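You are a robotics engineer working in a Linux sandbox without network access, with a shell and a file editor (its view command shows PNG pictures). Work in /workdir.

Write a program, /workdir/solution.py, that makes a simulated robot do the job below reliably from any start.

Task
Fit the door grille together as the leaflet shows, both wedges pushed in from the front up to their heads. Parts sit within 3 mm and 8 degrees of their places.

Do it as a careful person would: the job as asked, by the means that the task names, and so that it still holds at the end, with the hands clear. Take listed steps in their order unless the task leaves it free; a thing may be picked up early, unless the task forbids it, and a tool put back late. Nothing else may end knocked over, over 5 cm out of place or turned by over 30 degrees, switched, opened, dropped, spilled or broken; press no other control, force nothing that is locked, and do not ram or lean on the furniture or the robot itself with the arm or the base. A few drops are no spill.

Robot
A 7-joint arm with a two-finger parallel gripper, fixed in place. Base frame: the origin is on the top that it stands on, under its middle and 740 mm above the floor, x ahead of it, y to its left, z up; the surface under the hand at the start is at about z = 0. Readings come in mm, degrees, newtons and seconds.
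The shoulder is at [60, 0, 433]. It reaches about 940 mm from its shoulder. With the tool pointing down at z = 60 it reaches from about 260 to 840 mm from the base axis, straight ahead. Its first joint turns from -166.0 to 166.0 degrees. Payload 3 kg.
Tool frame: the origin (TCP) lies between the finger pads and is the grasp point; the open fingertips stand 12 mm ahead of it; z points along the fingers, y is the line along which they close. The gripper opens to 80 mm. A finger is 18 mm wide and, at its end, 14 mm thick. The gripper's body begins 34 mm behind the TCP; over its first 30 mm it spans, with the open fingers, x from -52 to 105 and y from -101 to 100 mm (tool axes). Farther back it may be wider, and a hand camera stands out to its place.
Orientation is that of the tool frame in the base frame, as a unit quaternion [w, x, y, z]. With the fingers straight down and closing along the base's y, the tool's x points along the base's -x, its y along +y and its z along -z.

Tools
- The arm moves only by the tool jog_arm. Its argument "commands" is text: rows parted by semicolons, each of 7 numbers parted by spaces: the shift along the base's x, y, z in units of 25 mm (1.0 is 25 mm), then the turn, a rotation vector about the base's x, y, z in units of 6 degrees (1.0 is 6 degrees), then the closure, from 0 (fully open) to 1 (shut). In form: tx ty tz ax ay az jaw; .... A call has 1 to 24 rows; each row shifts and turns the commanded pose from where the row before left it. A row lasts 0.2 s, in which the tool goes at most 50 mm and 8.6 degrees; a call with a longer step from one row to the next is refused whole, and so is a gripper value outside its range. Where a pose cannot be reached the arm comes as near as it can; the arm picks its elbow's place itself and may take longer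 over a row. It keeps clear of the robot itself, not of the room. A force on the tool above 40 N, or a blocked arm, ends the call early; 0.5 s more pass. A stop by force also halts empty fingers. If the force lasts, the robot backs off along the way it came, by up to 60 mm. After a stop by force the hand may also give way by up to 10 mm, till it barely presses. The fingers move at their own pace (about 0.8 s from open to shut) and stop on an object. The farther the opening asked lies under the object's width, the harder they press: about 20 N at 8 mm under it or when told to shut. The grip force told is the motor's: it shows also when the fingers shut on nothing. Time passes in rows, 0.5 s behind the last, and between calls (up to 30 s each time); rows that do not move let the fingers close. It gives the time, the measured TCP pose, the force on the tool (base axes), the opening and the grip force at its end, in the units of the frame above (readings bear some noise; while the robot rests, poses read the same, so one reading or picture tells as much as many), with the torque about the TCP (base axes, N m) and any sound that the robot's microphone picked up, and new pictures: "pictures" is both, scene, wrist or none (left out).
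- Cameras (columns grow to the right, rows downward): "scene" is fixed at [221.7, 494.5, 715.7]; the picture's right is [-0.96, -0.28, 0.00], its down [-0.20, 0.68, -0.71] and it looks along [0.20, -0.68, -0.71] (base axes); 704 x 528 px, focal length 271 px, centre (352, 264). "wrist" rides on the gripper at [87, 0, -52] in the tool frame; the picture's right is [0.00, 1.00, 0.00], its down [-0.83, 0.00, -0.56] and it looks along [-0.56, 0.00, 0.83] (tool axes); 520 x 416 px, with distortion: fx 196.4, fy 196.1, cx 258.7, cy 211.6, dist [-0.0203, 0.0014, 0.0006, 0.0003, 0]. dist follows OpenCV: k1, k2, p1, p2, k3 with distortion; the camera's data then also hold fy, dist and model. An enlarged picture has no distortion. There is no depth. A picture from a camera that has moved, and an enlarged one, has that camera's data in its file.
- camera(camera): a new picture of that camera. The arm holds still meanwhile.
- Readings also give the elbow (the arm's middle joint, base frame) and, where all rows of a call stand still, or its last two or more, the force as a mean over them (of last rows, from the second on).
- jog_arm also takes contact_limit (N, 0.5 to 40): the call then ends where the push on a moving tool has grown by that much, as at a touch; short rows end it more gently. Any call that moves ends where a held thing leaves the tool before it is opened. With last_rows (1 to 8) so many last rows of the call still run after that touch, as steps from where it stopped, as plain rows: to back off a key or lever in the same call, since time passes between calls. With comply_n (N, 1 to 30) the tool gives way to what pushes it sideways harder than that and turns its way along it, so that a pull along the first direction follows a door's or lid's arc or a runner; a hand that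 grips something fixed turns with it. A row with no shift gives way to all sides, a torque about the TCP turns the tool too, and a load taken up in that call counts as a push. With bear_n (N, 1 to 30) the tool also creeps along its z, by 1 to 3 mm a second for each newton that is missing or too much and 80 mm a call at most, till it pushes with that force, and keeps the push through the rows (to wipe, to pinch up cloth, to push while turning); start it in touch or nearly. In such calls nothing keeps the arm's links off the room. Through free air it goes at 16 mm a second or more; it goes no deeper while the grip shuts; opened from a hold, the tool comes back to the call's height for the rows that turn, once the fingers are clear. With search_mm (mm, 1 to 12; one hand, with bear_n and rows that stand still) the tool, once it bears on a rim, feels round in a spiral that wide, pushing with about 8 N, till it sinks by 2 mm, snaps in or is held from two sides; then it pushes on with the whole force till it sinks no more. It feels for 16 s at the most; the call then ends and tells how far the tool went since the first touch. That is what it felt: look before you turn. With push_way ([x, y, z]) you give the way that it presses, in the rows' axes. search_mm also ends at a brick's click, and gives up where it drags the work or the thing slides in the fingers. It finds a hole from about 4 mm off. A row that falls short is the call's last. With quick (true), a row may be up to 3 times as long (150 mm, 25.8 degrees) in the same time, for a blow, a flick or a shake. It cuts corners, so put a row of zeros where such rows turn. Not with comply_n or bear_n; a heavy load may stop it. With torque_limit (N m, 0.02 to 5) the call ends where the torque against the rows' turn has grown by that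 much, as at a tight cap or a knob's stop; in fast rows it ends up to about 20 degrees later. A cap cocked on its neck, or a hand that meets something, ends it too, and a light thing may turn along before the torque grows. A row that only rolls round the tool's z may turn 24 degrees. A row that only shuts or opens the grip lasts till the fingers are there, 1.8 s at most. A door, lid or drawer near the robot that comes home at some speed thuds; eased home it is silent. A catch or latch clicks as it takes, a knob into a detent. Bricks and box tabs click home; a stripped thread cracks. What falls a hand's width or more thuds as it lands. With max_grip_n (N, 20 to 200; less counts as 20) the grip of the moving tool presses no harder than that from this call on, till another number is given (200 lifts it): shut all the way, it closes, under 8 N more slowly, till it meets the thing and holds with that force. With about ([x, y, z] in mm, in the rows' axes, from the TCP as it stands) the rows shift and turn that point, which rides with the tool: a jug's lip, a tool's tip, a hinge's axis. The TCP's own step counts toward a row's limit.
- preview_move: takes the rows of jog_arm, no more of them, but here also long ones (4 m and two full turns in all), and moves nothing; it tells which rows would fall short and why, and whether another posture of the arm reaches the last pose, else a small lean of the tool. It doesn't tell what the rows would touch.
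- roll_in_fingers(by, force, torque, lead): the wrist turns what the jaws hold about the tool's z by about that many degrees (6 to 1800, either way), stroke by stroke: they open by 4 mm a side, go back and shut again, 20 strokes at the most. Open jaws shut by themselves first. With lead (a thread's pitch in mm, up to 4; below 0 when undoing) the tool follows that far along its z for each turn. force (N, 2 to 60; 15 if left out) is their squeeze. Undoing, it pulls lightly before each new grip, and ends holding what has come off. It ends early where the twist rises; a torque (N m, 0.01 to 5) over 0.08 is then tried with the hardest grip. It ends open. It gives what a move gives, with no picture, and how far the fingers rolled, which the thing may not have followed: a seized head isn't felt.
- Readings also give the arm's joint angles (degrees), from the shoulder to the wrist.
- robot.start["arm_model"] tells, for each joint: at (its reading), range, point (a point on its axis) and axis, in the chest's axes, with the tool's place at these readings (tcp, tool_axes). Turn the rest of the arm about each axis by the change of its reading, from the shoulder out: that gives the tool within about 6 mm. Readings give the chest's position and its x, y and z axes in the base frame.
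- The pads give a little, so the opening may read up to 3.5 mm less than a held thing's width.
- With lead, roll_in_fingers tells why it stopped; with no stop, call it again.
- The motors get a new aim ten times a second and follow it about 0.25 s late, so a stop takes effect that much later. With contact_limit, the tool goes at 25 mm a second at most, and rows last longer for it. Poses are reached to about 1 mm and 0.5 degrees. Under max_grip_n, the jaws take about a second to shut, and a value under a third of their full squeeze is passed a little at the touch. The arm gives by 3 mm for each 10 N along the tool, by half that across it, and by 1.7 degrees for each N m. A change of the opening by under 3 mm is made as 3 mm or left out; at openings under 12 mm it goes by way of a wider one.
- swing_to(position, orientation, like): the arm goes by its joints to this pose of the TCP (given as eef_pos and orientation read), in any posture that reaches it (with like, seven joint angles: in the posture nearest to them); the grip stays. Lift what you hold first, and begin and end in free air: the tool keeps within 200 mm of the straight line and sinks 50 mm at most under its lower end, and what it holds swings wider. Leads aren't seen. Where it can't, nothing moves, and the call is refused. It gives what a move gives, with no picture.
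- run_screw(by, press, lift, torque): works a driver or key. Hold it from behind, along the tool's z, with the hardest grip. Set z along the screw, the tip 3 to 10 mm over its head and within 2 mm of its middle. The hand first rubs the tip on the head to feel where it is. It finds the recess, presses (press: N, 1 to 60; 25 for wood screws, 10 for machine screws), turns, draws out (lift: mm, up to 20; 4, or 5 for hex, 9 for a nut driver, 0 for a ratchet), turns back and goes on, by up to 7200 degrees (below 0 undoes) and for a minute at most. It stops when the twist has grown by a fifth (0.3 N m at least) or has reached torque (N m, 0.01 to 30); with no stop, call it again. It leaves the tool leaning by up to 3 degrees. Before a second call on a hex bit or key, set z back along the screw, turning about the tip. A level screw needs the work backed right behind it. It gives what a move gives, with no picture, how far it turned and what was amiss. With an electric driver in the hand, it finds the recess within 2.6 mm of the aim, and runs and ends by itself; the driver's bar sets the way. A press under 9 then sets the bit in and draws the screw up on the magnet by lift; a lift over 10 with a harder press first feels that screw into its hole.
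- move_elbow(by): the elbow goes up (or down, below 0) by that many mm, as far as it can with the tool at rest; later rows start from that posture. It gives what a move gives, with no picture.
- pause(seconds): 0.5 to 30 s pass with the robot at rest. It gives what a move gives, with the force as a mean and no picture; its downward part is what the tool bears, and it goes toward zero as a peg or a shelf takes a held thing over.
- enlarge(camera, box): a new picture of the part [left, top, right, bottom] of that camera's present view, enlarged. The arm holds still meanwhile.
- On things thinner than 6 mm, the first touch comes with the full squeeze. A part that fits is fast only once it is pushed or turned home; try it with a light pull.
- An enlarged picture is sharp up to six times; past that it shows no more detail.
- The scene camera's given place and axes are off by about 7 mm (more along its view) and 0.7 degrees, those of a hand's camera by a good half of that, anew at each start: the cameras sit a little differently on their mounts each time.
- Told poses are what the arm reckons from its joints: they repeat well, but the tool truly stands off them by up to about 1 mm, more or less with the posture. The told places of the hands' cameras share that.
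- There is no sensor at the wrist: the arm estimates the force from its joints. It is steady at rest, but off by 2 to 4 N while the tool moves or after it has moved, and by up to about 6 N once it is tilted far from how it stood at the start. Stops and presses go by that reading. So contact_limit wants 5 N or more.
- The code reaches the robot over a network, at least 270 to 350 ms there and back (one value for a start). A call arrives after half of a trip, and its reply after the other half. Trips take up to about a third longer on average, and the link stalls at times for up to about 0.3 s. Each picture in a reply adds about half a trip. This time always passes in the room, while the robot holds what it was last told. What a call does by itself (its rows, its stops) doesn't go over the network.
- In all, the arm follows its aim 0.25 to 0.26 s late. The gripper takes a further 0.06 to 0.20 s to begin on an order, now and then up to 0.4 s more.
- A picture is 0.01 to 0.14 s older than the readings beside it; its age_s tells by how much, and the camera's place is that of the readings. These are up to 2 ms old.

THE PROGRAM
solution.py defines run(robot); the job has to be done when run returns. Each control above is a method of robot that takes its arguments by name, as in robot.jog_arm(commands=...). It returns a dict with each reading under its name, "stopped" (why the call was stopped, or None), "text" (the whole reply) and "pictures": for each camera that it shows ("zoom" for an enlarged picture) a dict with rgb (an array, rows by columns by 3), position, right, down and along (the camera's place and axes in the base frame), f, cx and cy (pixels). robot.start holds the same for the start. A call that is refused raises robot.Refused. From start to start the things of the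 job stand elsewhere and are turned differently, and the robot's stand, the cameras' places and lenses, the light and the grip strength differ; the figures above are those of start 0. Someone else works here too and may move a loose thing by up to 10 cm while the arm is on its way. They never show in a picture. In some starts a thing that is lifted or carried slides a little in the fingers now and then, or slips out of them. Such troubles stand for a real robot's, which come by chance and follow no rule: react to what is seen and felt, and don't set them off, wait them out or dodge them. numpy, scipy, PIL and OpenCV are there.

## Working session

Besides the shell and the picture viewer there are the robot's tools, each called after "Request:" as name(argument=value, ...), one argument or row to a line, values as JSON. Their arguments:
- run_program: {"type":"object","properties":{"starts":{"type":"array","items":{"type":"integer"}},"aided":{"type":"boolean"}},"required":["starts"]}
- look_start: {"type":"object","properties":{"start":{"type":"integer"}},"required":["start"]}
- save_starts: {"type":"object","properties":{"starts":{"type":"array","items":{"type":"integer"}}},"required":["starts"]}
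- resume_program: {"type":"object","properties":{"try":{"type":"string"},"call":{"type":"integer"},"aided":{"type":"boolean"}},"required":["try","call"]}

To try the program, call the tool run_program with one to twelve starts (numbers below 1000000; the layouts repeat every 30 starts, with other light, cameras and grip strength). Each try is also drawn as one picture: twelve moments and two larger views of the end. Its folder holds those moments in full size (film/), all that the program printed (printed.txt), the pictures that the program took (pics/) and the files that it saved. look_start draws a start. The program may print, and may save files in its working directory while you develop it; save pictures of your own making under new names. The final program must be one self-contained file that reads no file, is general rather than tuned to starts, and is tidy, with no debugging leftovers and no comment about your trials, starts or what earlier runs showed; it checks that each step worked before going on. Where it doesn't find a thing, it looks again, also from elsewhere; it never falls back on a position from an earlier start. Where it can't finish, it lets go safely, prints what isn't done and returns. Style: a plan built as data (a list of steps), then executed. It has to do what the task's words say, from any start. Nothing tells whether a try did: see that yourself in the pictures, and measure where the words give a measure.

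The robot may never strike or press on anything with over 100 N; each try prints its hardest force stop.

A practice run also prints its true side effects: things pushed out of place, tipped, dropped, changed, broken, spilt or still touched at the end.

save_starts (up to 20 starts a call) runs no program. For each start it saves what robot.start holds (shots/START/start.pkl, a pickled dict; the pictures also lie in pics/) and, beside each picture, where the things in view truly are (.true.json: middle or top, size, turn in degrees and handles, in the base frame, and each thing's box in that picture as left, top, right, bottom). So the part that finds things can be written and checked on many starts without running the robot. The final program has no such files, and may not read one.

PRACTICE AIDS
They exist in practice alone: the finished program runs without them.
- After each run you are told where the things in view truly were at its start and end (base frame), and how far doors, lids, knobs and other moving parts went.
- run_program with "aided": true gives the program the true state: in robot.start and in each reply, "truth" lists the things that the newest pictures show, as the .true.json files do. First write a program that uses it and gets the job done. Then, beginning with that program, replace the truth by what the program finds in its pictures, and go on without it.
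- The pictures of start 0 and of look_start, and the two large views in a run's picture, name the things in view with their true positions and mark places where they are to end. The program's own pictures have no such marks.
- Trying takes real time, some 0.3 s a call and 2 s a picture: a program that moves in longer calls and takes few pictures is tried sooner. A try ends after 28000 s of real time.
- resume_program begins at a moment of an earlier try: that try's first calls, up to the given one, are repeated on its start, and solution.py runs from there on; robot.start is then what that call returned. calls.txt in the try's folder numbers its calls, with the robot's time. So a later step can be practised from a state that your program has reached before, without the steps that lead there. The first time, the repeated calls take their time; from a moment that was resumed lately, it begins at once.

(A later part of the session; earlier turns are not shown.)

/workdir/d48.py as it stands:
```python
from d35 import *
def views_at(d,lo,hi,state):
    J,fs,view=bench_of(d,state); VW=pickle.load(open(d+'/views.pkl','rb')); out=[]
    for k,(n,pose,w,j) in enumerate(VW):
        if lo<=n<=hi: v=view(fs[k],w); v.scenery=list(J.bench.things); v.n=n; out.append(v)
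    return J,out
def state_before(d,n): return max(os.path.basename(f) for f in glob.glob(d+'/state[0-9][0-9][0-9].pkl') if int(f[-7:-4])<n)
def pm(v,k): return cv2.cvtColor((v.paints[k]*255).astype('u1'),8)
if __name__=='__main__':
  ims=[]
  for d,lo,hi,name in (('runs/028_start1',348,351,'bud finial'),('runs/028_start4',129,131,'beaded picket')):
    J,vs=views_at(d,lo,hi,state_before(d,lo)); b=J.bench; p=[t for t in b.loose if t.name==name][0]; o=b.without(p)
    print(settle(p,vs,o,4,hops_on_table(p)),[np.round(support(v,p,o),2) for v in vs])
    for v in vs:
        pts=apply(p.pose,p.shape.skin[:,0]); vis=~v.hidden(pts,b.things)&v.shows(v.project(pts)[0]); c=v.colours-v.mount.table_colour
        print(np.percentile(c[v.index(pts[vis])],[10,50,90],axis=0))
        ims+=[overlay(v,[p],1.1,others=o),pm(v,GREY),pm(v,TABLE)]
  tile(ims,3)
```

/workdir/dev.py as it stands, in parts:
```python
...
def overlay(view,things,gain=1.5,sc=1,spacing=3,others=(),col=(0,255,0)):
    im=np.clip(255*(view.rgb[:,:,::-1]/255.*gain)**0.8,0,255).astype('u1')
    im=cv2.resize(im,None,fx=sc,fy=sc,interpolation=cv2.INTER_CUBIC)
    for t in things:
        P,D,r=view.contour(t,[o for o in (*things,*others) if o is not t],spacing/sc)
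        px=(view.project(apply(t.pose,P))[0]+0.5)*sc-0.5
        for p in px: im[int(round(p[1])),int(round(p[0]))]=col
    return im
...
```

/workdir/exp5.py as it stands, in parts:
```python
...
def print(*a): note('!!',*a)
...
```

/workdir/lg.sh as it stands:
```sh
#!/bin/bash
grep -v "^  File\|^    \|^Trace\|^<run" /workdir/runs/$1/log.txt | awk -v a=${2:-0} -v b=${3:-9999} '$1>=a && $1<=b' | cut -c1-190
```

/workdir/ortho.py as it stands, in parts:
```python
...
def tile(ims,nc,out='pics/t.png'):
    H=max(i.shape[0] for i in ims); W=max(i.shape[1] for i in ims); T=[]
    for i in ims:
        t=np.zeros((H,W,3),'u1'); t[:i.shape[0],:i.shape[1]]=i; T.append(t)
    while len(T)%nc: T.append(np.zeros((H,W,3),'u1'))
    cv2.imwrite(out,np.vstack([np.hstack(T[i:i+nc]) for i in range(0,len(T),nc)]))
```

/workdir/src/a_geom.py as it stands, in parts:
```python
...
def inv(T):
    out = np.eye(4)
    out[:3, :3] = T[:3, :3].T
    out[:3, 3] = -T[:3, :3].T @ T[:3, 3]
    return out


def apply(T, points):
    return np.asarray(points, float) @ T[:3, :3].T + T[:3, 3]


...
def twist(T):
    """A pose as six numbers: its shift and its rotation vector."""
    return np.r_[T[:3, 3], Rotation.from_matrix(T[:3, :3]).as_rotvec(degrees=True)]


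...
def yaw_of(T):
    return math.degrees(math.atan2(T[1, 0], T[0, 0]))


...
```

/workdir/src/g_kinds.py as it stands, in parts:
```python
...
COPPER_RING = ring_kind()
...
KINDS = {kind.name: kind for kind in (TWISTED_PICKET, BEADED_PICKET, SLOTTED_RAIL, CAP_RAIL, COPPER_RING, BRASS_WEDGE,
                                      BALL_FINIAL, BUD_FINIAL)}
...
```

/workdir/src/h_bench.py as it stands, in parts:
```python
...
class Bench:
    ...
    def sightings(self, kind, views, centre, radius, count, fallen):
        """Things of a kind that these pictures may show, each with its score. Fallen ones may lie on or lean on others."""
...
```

Request:
run_program(
  starts=[4,6,2,5,11,12,16],
  aided=true,
)

```text
start 4: the program ran to its end; ended at 918 s after 414 calls; force stops 0; side effects: none; picture: runs/030_start4/film.png
truly, at the start (base frame, mm): twisted picket middle [815.0, -190.0, 95.0], turned 180.0 degrees; ball finial middle [405.0, -102.0, 21.0], turned 116.0 degrees; beaded picket middle [705.0, -190.0, 95.0], turned -180.0 degrees; bud finial middle [199.0, -262.0, 22.0], turned -11.0 degrees; twisted picket middle [760.0, -190.0, 95.0], turned 180.0 degrees; ball finial middle [361.0, 63.0, 21.0], turned -52.0 degrees; copper ring middle [790.0, -30.0, 29.0], turned 180.0 degrees; copper ring middle [790.0, -90.0, 29.0], turned 180.0 degrees; copper ring middle [710.0, -30.0, 29.0], turned 180.0 degrees; copper ring middle [710.0, -90.0, 29.0], turned 180.0 degrees; slotted rail middle [450.0, -48.0, 16.0], turned -179.0 degrees; cap rail middle [470.0, 7.0, 16.0], turned 180.0 degrees; brass wedge middle [278.0, -62.0, 10.0], turned -156.0 degrees; brass wedge middle [193.0, 53.0, 10.0], turned 162.0 degrees
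truly, at the end (base frame, mm): twisted picket middle [520.0, -155.0, 99.0], turned -180.0 degrees; ball finial middle [405.0, -102.0, 21.0], turned 116.0 degrees; beaded picket middle [470.0, -155.0, 99.0], turned -179.0 degrees; bud finial middle [199.0, -262.0, 22.0], turned -11.0 degrees; twisted picket middle [420.0, -155.0, 99.0], turned -180.0 degrees; ball finial middle [273.0, 86.0, 11.0], turned -102.0 degrees; copper ring middle [446.0, -155.0, 137.0], turned 179.0 degrees; copper ring middle [495.0, -155.0, 137.0], turned 179.0 degrees; copper ring middle [395.0, -155.0, 137.0], turned 179.0 degrees; copper ring middle [710.0, -65.0, 19.0], turned 179.0 degrees; slotted rail middle [471.0, -155.0, 118.0], turned 0.0 degrees; cap rail middle [470.0, 7.0, 16.0], turned 180.0 degrees; brass wedge middle [278.0, -62.0, 10.0], turned -156.0 degrees; brass wedge middle [193.0, 53.0, 10.0], turned 162.0 degrees; leaflet middle [507.0, -383.0, 133.0], turned 169.0 degrees; chain middle [945.0, -440.0, 25.0], turned -171.0 degrees
5 setbacks 7 fitted; t 918.1 cpu 203 MB 437

start 6: the program ran to its end; ended at 1497 s after 623 calls; force stops 0; side effects: none; picture: runs/030_start6/film.png
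truly, at the start (base frame, mm): twisted picket middle [815.0, 10.0, 95.0], turned 180.0 degrees; ball finial middle [466.0, -28.0, 21.0], turned 75.0 degrees; beaded picket middle [705.0, 10.0, 95.0], turned -180.0 degrees; bud finial middle [333.0, 283.0, 22.0], turned 76.0 degrees; twisted picket middle [760.0, 10.0, 95.0], turned 180.0 degrees; ball finial middle [265.0, 70.0, 21.0], turned -158.0 degrees; copper ring middle [790.0, 170.0, 29.0], turned 180.0 degrees; copper ring middle [790.0, 110.0, 29.0], turned 180.0 degrees; copper ring middle [710.0, 170.0, 29.0], turned 180.0 degrees; copper ring middle [710.0, 110.0, 29.0], turned 180.0 degrees; slotted rail middle [484.0, 116.0, 11.0], turned -180.0 degrees; cap rail middle [470.0, 207.0, 16.0], turned 180.0 degrees; brass wedge middle [217.0, 105.0, 10.0], turned 173.0 degrees; brass wedge middle [223.0, 227.0, 10.0], turned 156.0 degrees
truly, at the end (base frame, mm): twisted picket middle [420.0, 45.0, 99.0], turned 180.0 degrees; ball finial middle [421.0, 45.0, 190.0], turned -178.0 degrees; beaded picket middle [470.0, 45.0, 99.0], turned -179.0 degrees; bud finial middle [470.0, 45.0, 191.0], turned 94.0 degrees; twisted picket middle [521.0, 45.0, 99.0], turned -176.0 degrees; ball finial middle [521.0, 45.0, 190.0], turned -158.0 degrees; copper ring middle [494.0, 46.0, 139.0], turned 180.0 degrees; copper ring middle [445.0, 45.0, 137.0], turned 180.0 degrees; copper ring middle [545.0, 45.0, 137.0], turned -180.0 degrees; copper ring middle [395.0, 45.0, 137.0], turned -180.0 degrees; slotted rail middle [470.0, 45.0, 118.0], turned 180.0 degrees; cap rail middle [470.0, 45.0, 165.0], turned 180.0 degrees; brass wedge middle [368.0, 44.0, 179.0], turned -180.0 degrees; brass wedge middle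 [572.0, 44.0, 179.0], turned -180.0 degrees; leaflet middle [460.0, -212.0, 133.0], turned 178.0 degrees
2 setbacks 14 fitted; t 1495.9 cpu 348 MB 420

start 2: the program ran to its end; ended at 842 s after 400 calls; force stops 0; side effects: finial is still touched; picture: runs/030_start2/film.png
truly, at the start (base frame, mm): twisted picket middle [815.0, -190.0, 95.0], turned 180.0 degrees; ball finial middle [535.0, -258.0, 21.0], turned -45.0 degrees; beaded picket middle [705.0, -190.0, 95.0], turned -180.0 degrees; bud finial middle [286.0, -76.0, 22.0], turned -146.0 degrees; twisted picket middle [760.0, -190.0, 95.0], turned 180.0 degrees; ball finial middle [367.0, -284.0, 21.0], turned 134.0 degrees; copper ring middle [790.0, -30.0, 29.0], turned 180.0 degrees; copper ring middle [790.0, -90.0, 29.0], turned 180.0 degrees; copper ring middle [710.0, -30.0, 29.0], turned 180.0 degrees; copper ring middle [710.0, -90.0, 29.0], turned 180.0 degrees; slotted rail middle [483.0, -88.0, 11.0], turned 178.0 degrees; cap rail middle [470.0, 7.0, 16.0], turned 180.0 degrees; brass wedge middle [417.0, 69.0, 10.0], turned -42.0 degrees; brass wedge middle [208.0, -76.0, 10.0], turned 164.0 degrees; leaflet middle [539.0, -423.0, 133.0], turned -179.0 degrees; dust mask middle [-5.0, -440.0, 32.0], turned 171.0 degrees
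truly, at the end (base frame, mm): twisted picket middle [520.0, -155.0, 99.0], turned -180.0 degrees; beaded picket middle [470.0, -155.0, 99.0], turned -180.0 degrees; bud finial middle [252.0, -215.0, 61.0], turned -102.0 degrees; twisted picket middle [420.0, -155.0, 99.0], turned 180.0 degrees; ball finial middle [367.0, -284.0, 21.0], turned 134.0 degrees; copper ring middle [445.0, -154.0, 137.0], turned -179.0 degrees; copper ring middle [546.0, -155.0, 137.0], turned -180.0 degrees; copper ring middle [395.0, -154.0, 137.0], turned -180.0 degrees; copper ring middle [495.0, -155.0, 137.0], turned -180.0 degrees; slotted rail middle [470.0, -155.0, 118.0], turned 180.0 degrees; cap rail middle [470.0, -156.0, 165.0], turned 180.0 degrees; brass wedge middle [572.0, -156.0, 179.0], turned 180.0 degrees; brass wedge middle [208.0, -76.0, 10.0], turned 164.0 degrees; dust mask middle [-5.0, -440.0, 32.0], turned 171.0 degrees; leaflet middle [539.0, -423.0, 133.0], turned -179.0 degrees
400 842s EXC TypeError("unsupported operand type(s) for -: 'NoneType' and 'float'")
2 setbacks 10 fitted; t 841.8 cpu 212 MB 315

start 5: the program ran to its end; ended at 752 s after 200 calls; force stops 0; side effects: none; picture: runs/030_start5/film.png
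truly, at the start (base frame, mm): twisted picket middle [442.0, -711.0, 95.0], turned 135.0 degrees; ball finial middle [150.0, -516.0, 21.0], turned -57.0 degrees; beaded picket middle [364.0, -633.0, 95.0], turned 135.0 degrees; bud finial middle [52.0, -292.0, 22.0], turned 74.0 degrees; twisted picket middle [403.0, -672.0, 95.0], turned 135.0 degrees; ball finial middle [192.0, -117.0, 21.0], turned -92.0 degrees; copper ring middle [537.0, -580.0, 29.0], turned 135.0 degrees; copper ring middle [495.0, -622.0, 29.0], turned 135.0 degrees; copper ring middle [481.0, -523.0, 29.0], turned 135.0 degrees; copper ring middle [438.0, -566.0, 29.0], turned 135.0 degrees; slotted rail middle [303.0, -387.0, 16.0], turned 139.0 degrees; cap rail middle [337.0, -327.0, 16.0], turned 135.0 degrees; brass wedge middle [161.0, -191.0, 10.0], turned 109.0 degrees; brass wedge middle [172.0, -77.0, 10.0], turned 144.0 degrees
truly, at the end (base frame, mm): twisted picket middle [187.0, -406.0, 99.0], turned 137.0 degrees; ball finial middle [150.0, -516.0, 21.0], turned -57.0 degrees; beaded picket middle [222.0, -442.0, 99.0], turned 136.0 degrees; bud finial middle [52.0, -292.0, 22.0], turned 74.0 degrees; twisted picket middle [258.0, -478.0, 99.0], turned 135.0 degrees; ball finial middle [192.0, -117.0, 21.0], turned -92.0 degrees; copper ring middle [537.0, -580.0, 29.0], turned 135.0 degrees; copper ring middle [495.0, -622.0, 29.0], turned 135.0 degrees; copper ring middle [481.0, -523.0, 29.0], turned 135.0 degrees; copper ring middle [438.0, -566.0, 29.0], turned 135.0 degrees; slotted rail middle [264.0, -418.0, 9.0], turned 135.0 degrees; cap rail middle [337.0, -327.0, 16.0], turned 135.0 degrees; brass wedge middle [161.0, -191.0, 10.0], turned 109.0 degrees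; brass wedge middle [172.0, -77.0, 10.0], turned 144.0 degrees; leaflet middle [21.0, -646.0, 133.0], turned 133.0 degrees
12 setbacks 3 fitted; t 751.6 cpu 399 MB 300

start 11: the program ran to its end; ended at 972 s after 448 calls; force stops 0; side effects: none; picture: runs/030_start11/film.png
truly, at the start (base frame, mm): twisted picket middle [442.0, -710.0, 95.0], turned 135.0 degrees; ball finial middle [200.0, -212.0, 21.0], turned 120.0 degrees; beaded picket middle [364.0, -633.0, 95.0], turned 135.0 degrees; bud finial middle [21.0, -332.0, 22.0], turned 124.0 degrees; twisted picket middle [403.0, -672.0, 95.0], turned 135.0 degrees; ball finial middle [23.0, -395.0, 21.0], turned -98.0 degrees; copper ring middle [538.0, -580.0, 29.0], turned 135.0 degrees; copper ring middle [495.0, -622.0, 29.0], turned 135.0 degrees; copper ring middle [481.0, -523.0, 29.0], turned 135.0 degrees; copper ring middle [439.0, -566.0, 29.0], turned 135.0 degrees; slotted rail middle [276.0, -368.0, 16.0], turned 145.0 degrees; cap rail middle [337.0, -327.0, 16.0], turned 135.0 degrees; brass wedge middle [166.0, -177.0, 10.0], turned 122.0 degrees; brass wedge middle [21.0, -189.0, 10.0], turned 152.0 degrees; leaflet middle [2.0, -621.0, 133.0], turned 141.0 degrees
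truly, at the end (base frame, mm): twisted picket middle [188.0, -407.0, 99.0], turned 139.0 degrees; ball finial middle [200.0, -212.0, 21.0], turned 120.0 degrees; beaded picket middle [223.0, -442.0, 99.0], turned 136.0 degrees; bud finial middle [21.0, -332.0, 22.0], turned 124.0 degrees; twisted picket middle [258.0, -477.0, 99.0], turned 135.0 degrees; ball finial middle [23.0, -395.0, 21.0], turned -98.0 degrees; slotted rail middle [223.0, -442.0, 118.0], turned -45.0 degrees; cap rail middle [223.0, -442.0, 165.0], turned 135.0 degrees; brass wedge middle [164.0, -171.0, 10.0], turned 146.0 degrees; brass wedge middle [295.0, -515.0, 179.0], turned 135.0 degrees; leaflet middle [2.0, -621.0, 133.0], turned 141.0 degrees
448 972s EXC TypeError("unsupported operand type(s) for -: 'NoneType' and 'float'")
5 setbacks 10 fitted; t 972.3 cpu 241 MB 300

start 12: the program ran to its end; ended at 1076 s after 481 calls; force stops 0; side effects: none; picture: runs/030_start12/film.png
truly, at the start (base frame, mm): twisted picket middle [765.0, -40.0, 95.0], turned 180.0 degrees; ball finial middle [276.0, -82.0, 21.0], turned -29.0 degrees; beaded picket middle [655.0, -40.0, 95.0], turned 180.0 degrees; bud finial middle [390.0, -53.0, 22.0], turned -164.0 degrees; twisted picket middle [710.0, -40.0, 95.0], turned 180.0 degrees; ball finial middle [253.0, 111.0, 21.0], turned 162.0 degrees; copper ring middle [740.0, 120.0, 29.0], turned 180.0 degrees; copper ring middle [740.0, 60.0, 29.0], turned 180.0 degrees; copper ring middle [660.0, 120.0, 29.0], turned 180.0 degrees; copper ring middle [660.0, 60.0, 29.0], turned 180.0 degrees; slotted rail middle [419.0, 79.0, 16.0], turned -179.0 degrees; cap rail middle [420.0, 157.0, 16.0], turned 180.0 degrees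; brass wedge middle [209.0, 178.0, 10.0], turned 177.0 degrees; brass wedge middle [252.0, 173.0, 10.0], turned -141.0 degrees; leaflet middle [305.0, -265.0, 133.0], turned -167.0 degrees
truly, at the end (base frame, mm): twisted picket middle [370.0, -5.0, 99.0], turned -180.0 degrees; ball finial middle [370.0, -5.0, 190.0], turned 1.0 degrees; beaded picket middle [420.0, -5.0, 99.0], turned -180.0 degrees; bud finial middle [421.0, -5.0, 191.0], turned -90.0 degrees; twisted picket middle [470.0, -5.0, 99.0], turned -179.0 degrees; ball finial middle [469.0, -5.0, 190.0], turned 162.0 degrees; copper ring middle [444.0, -5.0, 137.0], turned 179.0 degrees; copper ring middle [494.0, -5.0, 137.0], turned 180.0 degrees; copper ring middle [394.0, -5.0, 137.0], turned 179.0 degrees; copper ring middle [344.0, -5.0, 137.0], turned 180.0 degrees; slotted rail middle [419.0, -5.0, 118.0], turned 180.0 degrees; cap rail middle [420.0, -4.0, 165.0], turned 180.0 degrees; brass wedge middle [318.0, -6.0, 179.0], turned -180.0 degrees; brass wedge middle [522.0, -6.0, 179.0], turned -180.0 degrees; leaflet middle [305.0, -265.0, 133.0], turned -167.0 degrees
3 setbacks 14 fitted; t 1075.5 cpu 566 MB 302

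start 16: the program ran to its end; ended at 686 s after 183 calls; force stops 0; side effects: none; picture: runs/030_start16/film.png
truly, at the start (base frame, mm): twisted picket middle [442.0, -710.0, 95.0], turned 135.0 degrees; ball finial middle [315.0, -212.0, 21.0], turned -65.0 degrees; beaded picket middle [364.0, -633.0, 95.0], turned 135.0 degrees; bud finial middle [103.0, -420.0, 22.0], turned 10.0 degrees; twisted picket middle [403.0, -672.0, 95.0], turned 135.0 degrees; ball finial middle [212.0, -129.0, 21.0], turned 31.0 degrees; copper ring middle [538.0, -580.0, 29.0], turned 135.0 degrees; copper ring middle [495.0, -622.0, 29.0], turned 135.0 degrees; copper ring middle [481.0, -523.0, 29.0], turned 135.0 degrees; copper ring middle [439.0, -566.0, 29.0], turned 135.0 degrees; slotted rail middle [234.0, -353.0, 10.0], turned 141.0 degrees; cap rail middle [334.0, -330.0, 16.0], turned 137.0 degrees; brass wedge middle [39.0, -223.0, 10.0], turned 107.0 degrees; brass wedge middle [148.0, -216.0, 10.0], turned 105.0 degrees
truly, at the end (base frame, mm): twisted picket middle [188.0, -406.0, 99.0], turned 136.0 degrees; ball finial middle [315.0, -212.0, 21.0], turned -65.0 degrees; beaded picket middle [223.0, -442.0, 99.0], turned 135.0 degrees; bud finial middle [103.0, -420.0, 22.0], turned 10.0 degrees; twisted picket middle [258.0, -477.0, 99.0], turned 135.0 degrees; ball finial middle [212.0, -129.0, 21.0], turned 31.0 degrees; copper ring middle [538.0, -580.0, 29.0], turned 135.0 degrees; copper ring middle [495.0, -622.0, 29.0], turned 135.0 degrees; copper ring middle [481.0, -523.0, 29.0], turned 135.0 degrees; copper ring middle [439.0, -566.0, 29.0], turned 135.0 degrees; slotted rail middle [244.0, -398.0, 9.0], turned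 135.0 degrees; cap rail middle [334.0, -330.0, 16.0], turned 137.0 degrees; brass wedge middle [39.0, -223.0, 10.0], turned 107.0 degrees; brass wedge middle [148.0, -216.0, 10.0], turned 105.0 degrees; leaflet middle [-15.0, -565.0, 133.0], turned 151.0 degrees
11 setbacks 3 fitted; t 685.1 cpu 383 MB 293
```

```bash
cd /workdir; grep -A14 EXC runs/030_start2/log.txt | cut -c1-150; grep -h -A1 "touch" runs/030_start*/log.txt | grep -v "^--" | grep -v sight | cut -c1-110 | head -30
```

```text
400 842s EXC TypeError("unsupported operand type(s) for -: 'NoneType' and 'float'")
Traceback (most recent call last):
  File "solution.py", line 2183, in run
    try: J.run()
         ~~~~~^^
  File "solution.py", line 2053, in run
    self.carry_out()
    ~~~~~~~~~~~~~~^^
  File "solution.py", line 2037, in carry_out
    self.advance(step)
    ~~~~~~~~~~~~^^^^^^
  File "solution.py", line 2106, in <lambda>
    g=getattr(o,name); setattr(o,name,lambda *x,**k:f(g,*x,**k))
                                                    ~^^^^^^^^^^
  File "solution.py", line 2154, in complete
176 394s   touch [-0.5 4.1 52 -0.2 -0.3 0.1] F [-4.4 -6.2 -3.6]
177 396s   touch [0 -3.1 52 0.1 -0.1 0.1] F [4.9 3.5 -2.6]
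177 396s  feel [0 -0.5 0 0 0 0.1]
179 447s   touch [0 2.2 52 -0.1 -0.3 0] F [1.5 1.5 -3.2]
180 449s   touch [0.1 -5.0 52 0.1 0.1 0.1] F [0.7 -1.5 -4.2]
180 449s  feel [0 -1.4 0 0 0 0]
181 409s   touch [0.4 2.5 51 0.3 0.1 -0.1] F [2.1 -1.4 -2.1]
182 411s   touch [0.4 -4.8 52 -0.4 -0.2 0] F [7.1 5.8 -2.1]
182 411s  feel [0 1.1 0 0 0 -0.1]
174 393s   touch [0.1 5.0 52 0.1 -0.3 -0.3] F [-1.4 -4.4 -2.1]
175 396s   stop: row 8: the force on the tool changed by as much a [-0.3 0.7 -2.5]
175 396s   touch [0.5 -2.4 52 0.4 -0.2 -0.3] F [-0.3 0.7 -2.5]
175 396s  feel [0 -1.3 0 0 0 -0.3]
172 397s   touch [-1.7 3.1 52 -0.2 -0.6 -0.1] F [0 -6.4 -2.1]
173 400s   touch [-1.6 -4.1 52 0.1 -0.7 -0.1] F [1.9 9.1 -1.5]
173 400s  feel [0 0.5 0 0 0 -0.1]
```

```bash
cd /workdir && for s in 5 16; do echo == $s; ./lg.sh 030_start$s | grep -v "sight\|look_over\|picket\|width\|STEP.*cpu\|pressed" | cut -c1-150 | head -36; done
```

```text
== 5
40 86s TAKE slotted rail [303 -387 16] cost 5.4 tilt 0  to [-38 -322]
45 126s  confirm slotted rail True 0.84 [-0.6 0.1 0 0 0 0] TRUE [-0.2 0.4 0] tilt 0/0
51 140s   stop: row 4: the held thing left the tool; the commande [-0.4 -0.4 -2.4]
57 154s  find ['slotte'] slotte [-19 -108 16] TRUE [0.9 0.2 0.1] tilt 0/0
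61 168s  find ['slotte'] slotte [-19 -108 16] TRUE [0.6 0.1 0] tilt 0/0
61 168s  examine slotted rail 0.82 [-19 -108 16] TRUE [0.6 0.1 0] tilt 0/0
61 168s TAKE slotted rail [312 -379 16] cost 5.5 tilt 0  to [-38 -322]
65 194s  confirm slotted rail True 0.87 [-0.3 0.1 0 0 0.3 0.1] TRUE [0.5 0.4 0.1] tilt 0/0
72 211s   stop: ing left the tool; the commanded pose is now the  [0.3 -1.5 -2.0]
77 223s  find ['slotte'] slotte [-12 -46 8.8] TRUE [0.4 -0.1 0.2] tilt 26/28
83 249s  find ['slotte'] slotte [-13 -46 9.1] TRUE [0.1 -0.1 -0.1] tilt 26/26
83 249s  examine slotted rail 0.78 [-13 -46 9.1] TRUE [0.1 -0.1 -0.1] tilt 26/26
129 371s   stop: row 17: the force on the tool changed by as much  [-1.2 -1.7 1.2]
154 427s   stop: row 17: the force on the tool changed by as much  [-1.4 0.1 0.3]
162 463s  find ['slotte'] slotte [-13 -46 9.1] TRUE [0 0.1 -0.1] tilt 26/25
162 463s  examine slotted rail 0.73 [-13 -46 9.1] TRUE [0 0.1 -0.1] tilt 26/25
162 463s !! slotted rail: there is no way to take it
169 514s  find ['slotte'] slotte [-12 -46 8.4] TRUE [0.2 -0.2 0.6] tilt 26/23
169 514s  examine slotted rail 0.78 [-12 -46 8.4] TRUE [0.2 -0.2 0.6] tilt 26/23
169 514s !! slotted rail: there is no way to take it
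174 550s  find ['slotte'] slotte [-13 -46 8.5] TRUE [0 0.2 0.5] tilt 26/27
174 550s  examine slotted rail 0.72 [-13 -46 8.5] TRUE [0 0.2 0.5] tilt 26/27
174 550s !! slotted rail: there is no way to take it
178 581s  find ['slotte'] slotte [-13 -46 8.4] TRUE [0.2 0.2 0.6] tilt 26/25
178 581s  examine slotted rail 0.81 [-13 -46 8.4] TRUE [0.2 0.2 0.6] tilt 26/25
178 581s !! slotted rail: there is no way to take it
184 634s  find ['slotte'] slotte [-13 -46 9.1] TRUE [0.4 0.1 -0.1] tilt 26/26
184 634s  examine slotted rail 0.78 [-13 -46 9.1] TRUE [0.4 0.1 -0.1] tilt 26/26
184 634s !! slotted rail: there is no way to take it
188 667s  find ['slotte'] slotte [-13 -46 9.5] TRUE [-0.1 0 -0.5] tilt 26/26
188 667s  examine slotted rail 0.73 [-13 -46 9.5] TRUE [-0.1 0 -0.5] tilt 26/26
188 667s !! slotted rail: there is no way to take it
195 717s  find ['slotte'] slotte [-13 -46 8.8] TRUE [0.2 0 0.2] tilt 26/24
195 717s  examine slotted rail 0.80 [-13 -46 8.8] TRUE [0.2 0 0.2] tilt 26/24
195 717s !! slotted rail: there is no way to take it
200 752s  find ['slotte'] slotte [-13 -46 8.6] TRUE [-0.1 0.3 0.4] tilt 26/26
== 16
36 76s TAKE slotted rail [235 -353 10] cost 8.5 tilt 0 makeshift to [-27 -328]
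43 119s  confirm slotted rail True 0.73 [-0.5 -0.2 -0.6 -0.3 -0.1 0] TRUE [-0.3 -0.2 0.2] tilt 34/35
51 141s   stop: ing left the tool; the commanded pose is now the  [-1.9 0.9 1.0]
56 150s  find ['slotte'] slotte [16 -45 9.0] TRUE [0 0.7 0] tilt 27/25
60 162s  find ['slotte'] slotte [16 -46 9.2] TRUE [-0.7 0.5 -0.2] tilt 27/22
60 162s  examine slotted rail 0.78 [16 -46 9.2] TRUE [-0.7 0.5 -0.2] tilt 27/22
132 343s   stop: row 17: the force on the tool changed by as much  [1.1 0.6 2.1]
142 392s  find ['slotte'] slotte [16 -46 9.1] TRUE [-0.4 0.6 -0.1] tilt 27/27
142 392s  examine slotted rail 0.79 [16 -46 9.1] TRUE [-0.4 0.6 -0.1] tilt 27/27
142 392s !! slotted rail: there is no way to take it
147 431s  find ['slotte'] slotte [16 -46 9.1] TRUE [-0.4 0.6 -0.1] tilt 27/27
147 431s  examine slotted rail 0.75 [16 -46 9.1] TRUE [-0.4 0.6 -0.1] tilt 27/27
147 431s !! slotted rail: there is no way to take it
154 480s  find ['slotte'] slotte [16 -46 8.2] TRUE [0 0.3 0.8] tilt 27/26
154 480s  examine slotted rail 0.77 [16 -46 8.2] TRUE [0 0.3 0.8] tilt 27/26
154 480s !! slotted rail: there is no way to take it
159 518s  find ['slotte'] slotte [16 -46 9.0] TRUE [-0.5 0.7 0] tilt 27/27
159 518s  examine slotted rail 0.73 [16 -46 9.0] TRUE [-0.5 0.7 0] tilt 27/27
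159 518s !! slotted rail: there is no way to take it
165 555s  find ['slotte'] slotte [16 -46 8.5] TRUE [-0.4 0.5 0.5] tilt 27/23
165 555s  examine slotted rail 0.81 [16 -46 8.5] TRUE [-0.4 0.5 0.5] tilt 27/23
165 555s !! slotted rail: there is no way to take it
171 604s  find ['slotte'] slotte [16 -45 9.4] TRUE [-0.3 0.7 -0.4] tilt 27/27
171 604s  examine slotted rail 0.79 [16 -45 9.4] TRUE [-0.3 0.7 -0.4] tilt 27/27
171 604s !! slotted rail: there is no way to take it
176 639s  find ['slotte'] slotte [16 -46 9.4] TRUE [-0.5 0.7 -0.4] tilt 27/27
176 639s  examine slotted rail 0.74 [16 -46 9.4] TRUE [-0.5 0.7 -0.4] tilt 27/27
176 639s !! slotted rail: there is no way to take it
183 685s  find ['slotte'] slotte [16 -46 8.5] TRUE [-0.2 0.5 0.5] tilt 27/27
183 685s  examine slotted rail 0.76 [16 -46 8.5] TRUE [-0.2 0.5 0.5] tilt 27/27
183 685s !! slotted rail: there is no way to take it
183 685s !! Stopped: the slotted rail could not be fitted
183 685s !! Not fitted: slotted rail, first ring, second ring, third ring, fourth ring, cap rail, left wedge, right wedge, left ball finial, right bal
```

```bash
cd /workdir && grep -A40 EXC runs/030_start2/log.txt | tail -12| cut -c1-150; for s in 4 2 11 12 6; do echo == $s; ./lg.sh 030_start$s | grep  "!!\|left the\|examine\|makeshift\| find\|False" | cut -c1-150 | head -30; done
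```

```text
  File "solution.py", line 1290, in travel
    route = self.route(goal)
  File "solution.py", line 1267, in route
    for up, down in zip_longest(self.climbs(room, wary, arm.aim, arm.joints), self.climbs(room, wary, goal)):
                    ~~~~~~~~~~~^^^^^^^^^^^^^^^^^^^^^^^^^^^^^^^^^^^^^^^^^^^^^^^^^^^^^^^^^^^^^^^^^^^^^^^^^^^^^
  File "solution.py", line 1247, in climbs
    tight = (30 - np.r_[wary.gaps(step, arm.span, self.held), wary.links_gap(after)]).clip(0).sum()
                                                              ~~~~~~~~~~~~~~^^^^^^^
  File "solution.py", line 644, in links_gap
    tool, points, axes = self.chain.forward(joints)
                         ~~~~~~~~~~~~~~~~~~^^^^^^^^
  File "solution.py", line 554, in forward
== 4
40 102s  examine beaded picket 0.59 [-235 34 95] TRUE [-0.2 0.3 0] tilt 0/0
44 121s  examine ball finial 0.66 [110 -217 21] TRUE [0.3 1.1 -0.2] tilt 0/0
48 130s  examine ball finial 0.64 [65 -53 21] TRUE [-0.2 0.8 -0.2] tilt 0/0
53 141s  examine brass wedge 0.55 [278 -207 9.5] TRUE [0.1 0.8 0.5] tilt 0/0
265 563s   stop: row 5: the held thing left the tool; the commande [-0.5 0.9 -0.3]
265 563s !! fourth ring: it has left the fingers
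270 572s  find ['copper']
270 572s  find ['copper']
274 580s  find ['copper']
274 580s  find ['copper']
288 612s  find ['copper']
288 612s  find ['copper']
302 639s  find ['copper']
302 639s  find ['copper']
306 655s  find ['copper']
306 655s  find ['copper']
331 719s  find ['copper']
331 719s  find ['copper']
331 719s !! fourth ring: it is not to be found
336 735s  find ['copper']
336 735s  find ['copper']
340 741s  find ['copper']
340 741s  find ['copper']
358 780s  find ['copper']
358 780s  find ['copper']
381 830s  find ['copper']
381 830s  find ['copper']
385 844s  find ['copper']
385 844s  find ['copper']
413 910s  find ['copper']
== 2
51 128s  examine beaded picket 0.63 [-235 37 95] TRUE [0 -0.3 0] tilt 0/0
55 147s  examine copper ring 0.77 [-241 -123 29] TRUE [0 -0.2 -0.3] tilt 0/0
59 157s  examine copper ring 0.73 [-240 -62 29] TRUE [0.3 0.2 -0.2] tilt 0/1
59 157s TAKE slotted rail [482 -88 10] cost 10.2 tilt 1 makeshift to [170 -286]
200 447s   stop: row 5: the held thing left the tool; the commande [0.4 -0.3 -1.1]
200 447s !! first ring: it has left the fingers
205 455s  find ['copper']
205 455s  find ['copper']
209 463s  find ['copper'] copper [-242 -122 29] TRUE [-0.7 0.1 -0.2] tilt 0/0
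213 477s  find ['copper'] copper [-242 -122 30] TRUE [-0.7 0 -0.8] tilt 0/1
213 477s  examine copper ring 0.70 [-242 -122 30] TRUE [-0.7 0 -0.8] tilt 0/1
399 840s !! right wedge: the arm was stopped on its way
== 11
45 122s  examine brass wedge 0.77 [321 -36 9.5] TRUE [0.3 1.0 0.5] tilt 0/0
152 350s !! slotted rail: it is no longer where it was
155 354s !! slotted rail: it is no longer where it was
220 480s   stop: row 5: the held thing left the tool; the commande [1.3 -2.4 -0.8]
220 480s !! second ring: it has left the fingers
225 489s  find ['copper']
225 489s  find ['copper']
229 501s  find ['copper'] copper [-240 -65 29] TRUE [0.4 0.9 -0.2] tilt 0/0
233 518s  find ['copper'] copper [-240 -65 29] TRUE [0.3 0.7 -0.4] tilt 0/0
233 518s  examine copper ring 0.71 [-240 -65 29] TRUE [0.3 0.7 -0.4] tilt 0/0
382 788s !! left wedge: the left wedge is not in its seat
386 799s  find ['brass ']
386 799s  find ['brass ']
390 810s  find ['brass ']
390 810s  find ['brass ']
408 859s  find ['brass '] brass  [-103 -173 9.5] TRUE [1.0 1.4 0.5] tilt 0/0
413 877s  find ['brass '] brass  [-103 -174 9.5] TRUE [0.7 1.1 0.5] tilt 0/0
413 877s  examine brass wedge 0.75 [-103 -174 9.5] TRUE [0.7 1.1 0.5] tilt 0/0
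433 915s TAKE brass wedge [166 -180 9.0] cost 14.6 tilt 36 makeshift to [-77 -323]
444 940s !! right wedge: there is no free way
== 12
50 158s   stop: row 8: the held thing left the tool; the commande [-0.2 1.5 -1.5]
50 158s !! left twisted picket: it has left the fingers
55 171s  find ['slotte'] slotte [-28 -92 16] TRUE [1.0 1.8 0] tilt 0/0
59 185s  find ['slotte'] slotte [-28 -93 16] TRUE [0.8 1.5 -0.1] tilt 0/0
59 185s  examine slotted rail 0.74 [-28 -93 16] TRUE [0.8 1.5 -0.1] tilt 0/0
306 688s TAKE brass wedge [252 172 9.0] cost 13.6 tilt 30 makeshift to [579 -147]
358 819s   stop: row 7: the held thing left the tool; the commande [1.0 0.1 1.2]
358 819s !! right wedge: it has left the fingers
363 832s  find ['brass '] brass  [209 -202 9.5] TRUE [0.8 2.2 0.5] tilt 0/0
367 844s  find ['brass '] brass  [210 -202 9.4] TRUE [1.2 1.9 0.6] tilt 0/0
367 844s  examine brass wedge 0.72 [210 -202 9.4] TRUE [1.2 1.9 0.6] tilt 0/0
434 966s TAKE bud finial [389 -54 22] cost 16.5 tilt 21 makeshift to [599 -187]
481 1076s !! The grille is together.
== 6
41 119s  examine brass wedge 0.56 [253 -61 9.5] TRUE [-0.1 0.4 0.5] tilt 0/0
41 119s TAKE slotted rail [484 114 10] cost 15.3 tilt 5 makeshift to [650 253]
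192 440s   stop: ing left the tool; the commanded pose is now the  [0.3 0.2 1.5]
192 440s !! first ring: it has left the fingers
197 449s  find ['copper']
197 449s  find ['copper']
201 457s  find ['copper'] copper [-323 -108 29] TRUE [-3.3 -0.1 1.4] tilt 55/1
205 474s  find ['copper']
205 474s  examine copper ring PHANTOM [-323 -108 29] TRUE [-3.3 -0.1 1.4] tilt 55/1
220 511s  find ['copper']
220 511s  find ['copper']
238 570s  find ['copper']
238 570s  find ['copper']
242 598s  find ['copper']
242 598s  find ['copper']
262 658s  find ['copper']
262 658s  find ['copper']
288 739s  find ['copper']
288 739s  find ['copper']
292 747s  find ['copper']
292 747s  find ['copper']
307 788s  find ['copper']
307 788s  find ['copper']
325 836s  find ['copper']
325 836s  find ['copper']
329 853s  find ['copper']
329 853s  find ['copper']
349 903s  find ['copper']
349 903s  find ['copper']
374 967s  find ['copper']
```

```bash
cd /workdir && export OMP_NUM_THREADS=1 OPENBLAS_NUM_THREADS=1 && cat > d52.py <<'E'
from d48 import *
d='runs/030_start4'; J,vs=views_at(d,266,274,'state_end.pkl'); b=J.bench
for v in vs: v.scenery=None
print([(t.name,apply(inv(b.base),t.middle).round(),round(yaw_of(inv(b.base)@t.pose))) for t in b.things if t.name not in KINDS])
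print([t for t in J.truth if t['name']=='copper ring'][-1])
tile([overlay(v,[t for t in b.things if t.name in('ring tray','picket rack')],1.2) for v in vs],2)
for s,t in b.sightings(COPPER_RING,vs,np.array([710,-65,0]),60,1,True): print(s,t.middle,twist(t.pose))
E
python d52.py
```

```text
[('stand', array([ 492., -192.,  250.]), -180), ('frame', array([-2., -1., 97.]), 0), ('leaflet', array([-41., 208., 133.]), -11), ('picket rack', array([-290.,   34.,   15.]), 0), ('ring tray', array([-280.,  -97.,    7.]), 0), ('rail rest', array([  -0., -130.,    6.]), 0)]
{'name': 'copper ring', 'centre': [710.0, -65.0, 19.0], 'size': [37.0, 10.0, 45.0], 'yaw': 179.0, 'tilt': 92, 'foot_top_z': [13.0, 24.0]}
```

View /workdir/pics/t.png

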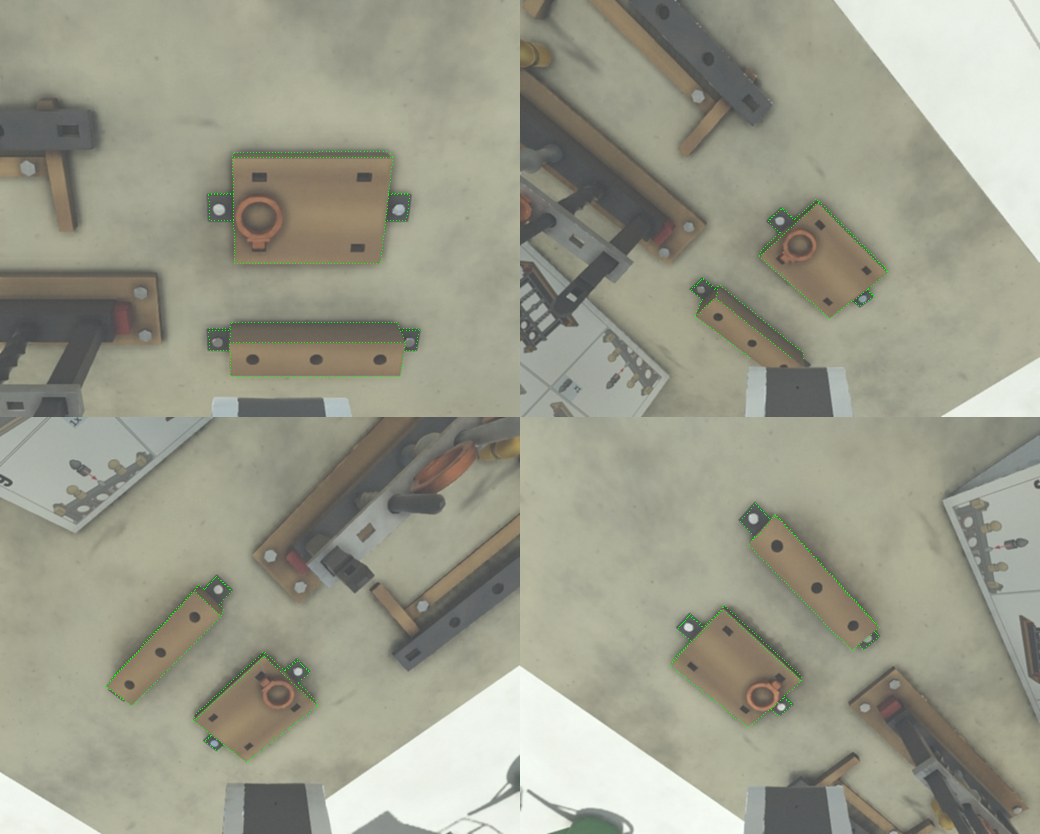

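```bash
cd /workdir && export OMP_NUM_THREADS=1 OPENBLAS_NUM_THREADS=1 && ./lg.sh 030_start2 385 400; tail -9 runs/030_start2/calls.txt; ./lg.sh 030_start11 345 383;  ./lg.sh 030_start11 430 450; ./lg.sh 030_start11 148 160; ./lg.sh 030_start6 380 520 | grep -v "find \['copper'\]$" | head -30
```

```text
388 811s  confirm bud finial True 0.47 [0.6 -1.1 0 0 0 0] TRUE [0.6 0.4 0] tilt 0/0
393 820s  width 18.0
396 828s REFUSED swing_to it found no way there; nothing moved
399 840s   stop: row 10: the arm was blocked; the commanded pose i [-0.3 0.6 -1.3]
399 840s !! right wedge: the arm was stopped on its way
399 840s STEP right wedge cpu 211
400 842s EXC TypeError("unsupported operand type(s) for -: 'NoneType' and 'float'")
390 817.5 s jog_arm
391 818.8 s jog_arm
392 820.0 s jog_arm
393 825.1 s jog_arm
394 828.2 s swing_to
395 834.9 s jog_arm
396 836.5 s jog_arm
397 839.5 s jog_arm
398 841.8 s pause
346 731s  sight 0.72 free 0.72 [0.5 -0.5 -17] hand [0.9 0 -0.5 -17] base [0.2 -1.0 0.2] TRUE [1.0 2.2 -5.0] tilt 0/16
348 736s   stop: row 7: the force on the tool changed by as much a [-0.1 -3.0 2.1]
350 737s  sight 0.74 free 0.74 [-1.3 -1.2 -1.0] hand [0 0 -0.7 -17] base [1.1 -1.0 0] TRUE [0.7 0.9 -1.3] tilt 7/0
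351 741s   stop: row 8: the force on the tool changed by as much a [0.1 -1.4 5.9]
353 742s  sight 0.73 free 0.75 [-0.3 -0.9 -2.0] hand [-0.2 0 -0.8 -17] base [1.4 -0.8 0] TRUE [0.8 1.8 -1.5] tilt 6/0
354 745s   stop: row 6: the force on the tool changed by as much a [-0.6 -3.6 3.7]
356 746s  sight 0.76 free 0.78 [-0.1 -0.7 -2.0] hand [-0.3 0 -0.8 -17] base [1.0 -0.8 0] TRUE [0.8 1.6 -1.7] tilt 6/0
357 749s   stop: row 7: the force on the tool changed by as much a [-0.1 -4.0 1.8]
359 750s  sight 0.76 free 0.76 [0 -0.8 -1.2] hand [-0.3 0 -0.8 -17] base [1.0 -0.6 0.2] TRUE [1.2 0.8 -0.8] tilt 6/0
360 753s   stop: row 6: the force on the tool changed by as much a [-0.2 -1.6 6.7]
362 754s  sight 0.75 free 0.77 [0 -0.8 -1.9] hand [-0.3 0 -0.9 -17] base [1.2 -0.8 0.2] TRUE [0.6 1.3 -1.6] tilt 6/0
363 758s   stop: row 6: the force on the tool changed by as much a [-1.5 -3.1 2.2]
365 759s  sight 0.76 free 0.76 [0 -0.9 -1.9] hand [-0.3 0 -0.9 -17] base [1.2 -0.8 0] TRUE [0.5 1.3 -1.4] tilt 5/0
366 762s   stop: row 5: the force on the tool changed by as much a [0 -2.0 2.8]
368 763s  sight 0.76 free 0.77 [0 -0.9 -1.8] hand [-0.4 0 -0.9 -17] base [1.2 -0.4 0.1] TRUE [0.6 1.5 -0.5] tilt 5/0
369 767s   stop: row 11: the force on the tool changed by as much  [0.8 -1.9 3.9]
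370 768s   stop: row 3: the force on the tool changed by as much a [1.9 0.2 8.2]
370 768s  pressed [-1.1 -28 4.9 0.4 0.3 0.1] F [1.9 0.2 8.2]
373 772s  look_over left wedge None 0.00 TRUE [125 124 -169] tilt 0/0
376 777s  look_over left wedge None 0.00 TRUE [125 124 -169] tilt 0/0
378 779s  look_over left wedge None 0.00 TRUE [125 124 -169] tilt 0/0
380 782s  look_over left wedge None 0.00 TRUE [125 124 -169] tilt 0/0
382 788s  look_over left wedge None 0.05 TRUE [125 124 -169] tilt 0/0
382 788s !! left wedge: the left wedge is not in its seat
382 788s STEP left wedge cpu 181
430 912s   stop: row 22: the force on the tool changed by as much  [1.9 0.6 0.4]
430 912s  pressed [-0.2 -0.9 -0.5 0 -0.1 -0.4] F [1.9 0.6 0.4]
433 915s  look_over left wedge [-0.4 -0.4 -0.6] 0.74 TRUE [0.6 0.5 0.4] tilt 0/0
433 915s STEP right wedge cpu 210
433 915s TAKE brass wedge [166 -180 9.0] cost 14.6 tilt 36 makeshift to [-77 -323]
439 931s  confirm brass wedge True 0.73 [1.5 -0.2 0 0 0 -4.4] TRUE [0.5 1.3 0.5] tilt 0/0
444 940s  width 4.0
444 940s !! right wedge: there is no free way
444 940s STEP right wedge cpu 219
446 969s   stop: row 4: the force on the tool changed by as much a [0.3 -3.9 4.0]
448 972s EXC TypeError("unsupported operand type(s) for -: 'NoneType' and 'float'")
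152 350s  confirm slotted rail True 0.56 [-50 -0.4 0.1 0 0 0] TRUE [-25 -43 0.3] tilt 0/0
152 350s !! slotted rail: it is no longer where it was
152 350s STEP slotted rail cpu 111
152 350s TAKE slotted rail [-113 -280 4.0] cost 3.7 tilt 10 
155 354s  confirm slotted rail True 0.64 [50 0.3 -0.2 0 0.4 0.1] TRUE [0.2 0.8 0.1] tilt 0/0
155 354s !! slotted rail: it is no longer where it was
155 354s STEP slotted rail cpu 114
155 354s TAKE slotted rail [-138 -324 4.0] cost 3.6 tilt 0 
158 359s  confirm slotted rail True 0.72 [0 0 0 0 0 0] TRUE [0.2 0.8 0.1] tilt 0/0
393 1015s  find ['copper'] copper [-317 -110 29] TRUE [2.5 -2.7 0.8] tilt 55/0
397 1031s  find ['copper'] copper [-323 -107 29] TRUE [-3.0 0.4 0.9] tilt 55/1
397 1031s  examine copper ring 0.70 [-323 -107 29] TRUE [-3.0 0.4 0.9] tilt 55/1
397 1031s TAKE copper ring [792 154 29] cost 9.2 tilt 1 
399 1046s  confirm copper ring True 0.62 [-1.2 -0.4 0 -0.2 -0.1 0.8] TRUE [-4.2 0 0.9] tilt 55/1
404 1056s  width 7.7
408 1062s  sight 0.80 free 0.80 [-0.7 -0.9 -3.9] hand [-0.7 -0.2 -0.9 -3.9] base [0.3 -0.2 0] TRUE [-2.8 -0.6 1.1] tilt 55/3
411 1068s  sight 0.00 free 0.80 - hand [-0.7 -0.2 -0.9 -3.9] base [-0.7 -0.4 0.1] TRUE [-2.9 -0.7 1.4] tilt 51/0
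413 1072s   stop: row 10: the force on the tool changed by as much  [3.8 3.5 -1.2]
413 1072s  pressed [-1.6 -0.1 1.1 -0.3 0.4 0.1] F [3.8 3.5 -1.2]
416 1076s  look_over third ring [-0.1 -0.3 -0.9] 0.40 TRUE [-0.7 0.3 2.3] tilt 52/0
416 1076s STEP fourth ring cpu 277
416 1076s TAKE copper ring [709 171 29] cost 10.5 tilt 6 
420 1086s  confirm copper ring True 0.73 [-0.8 0.8 0 0.5 0 3.0] TRUE [-0.2 -0.4 -0.2] tilt 0/0
425 1096s  width 7.7
429 1101s  sight 0.77 free 0.80 [0.1 0.9 0.3] hand [0.4 -0.2 0 -0.1] base [0.2 -0.2 0] TRUE [-0.7 -1.1 0.1] tilt 1/0
432 1107s  sight 0.00 free 0.80 - hand [0.4 -0.2 0 -0.1] base [0 0 0] TRUE [-0.3 -1.3 0.3] tilt 1/0
434 1112s   stop: row 10: the force on the tool changed by as much  [0.3 -1.4 0]
434 1112s  pressed [-0.3 0.6 0 0.1 0.3 -0.1] F [0.3 -1.4 0]
437 1115s  look_over fourth ring None 0.00 TRUE [0.3 -1.0 0.3] tilt 0/0
439 1123s  look_over fourth ring [-0.4 0.6 1.1] 0.45 TRUE [0.3 -1.0 0.3] tilt 0/0
443 1128s  look_over slotted rail [0.1 -0.5 0.3] 0.59 TRUE [0.3 -0.6 0.6] tilt 0/0
443 1128s  look_over first ring [0 0.1 1.3] 0.52 TRUE [0.3 -0.1 0.4] tilt 0/0
443 1128s  look_over second ring [-0.4 0.3 1.2] 0.44 TRUE [0.3 -0.4 0.4] tilt 0/0
443 1128s  look_over third ring [-0.5 -0.3 1.2] 0.28 TRUE [-0.7 -0.7 2.3] tilt 52/0
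443 1128s  look_over fourth ring [-0.1 0.4 1.1] 0.41 TRUE [0.3 -1.0 0.3] tilt 0/0
443 1128s STEP cap rail cpu 285
443 1128s TAKE cap rail [469 207 16] cost 0.0 tilt 0 
447 1141s  confirm cap rail True 0.80 [-0.8 -0.8 0 0 0.1 0.1] TRUE [-0.2 -0.6 0] tilt 0/0
452 1152s  width 27.9
```

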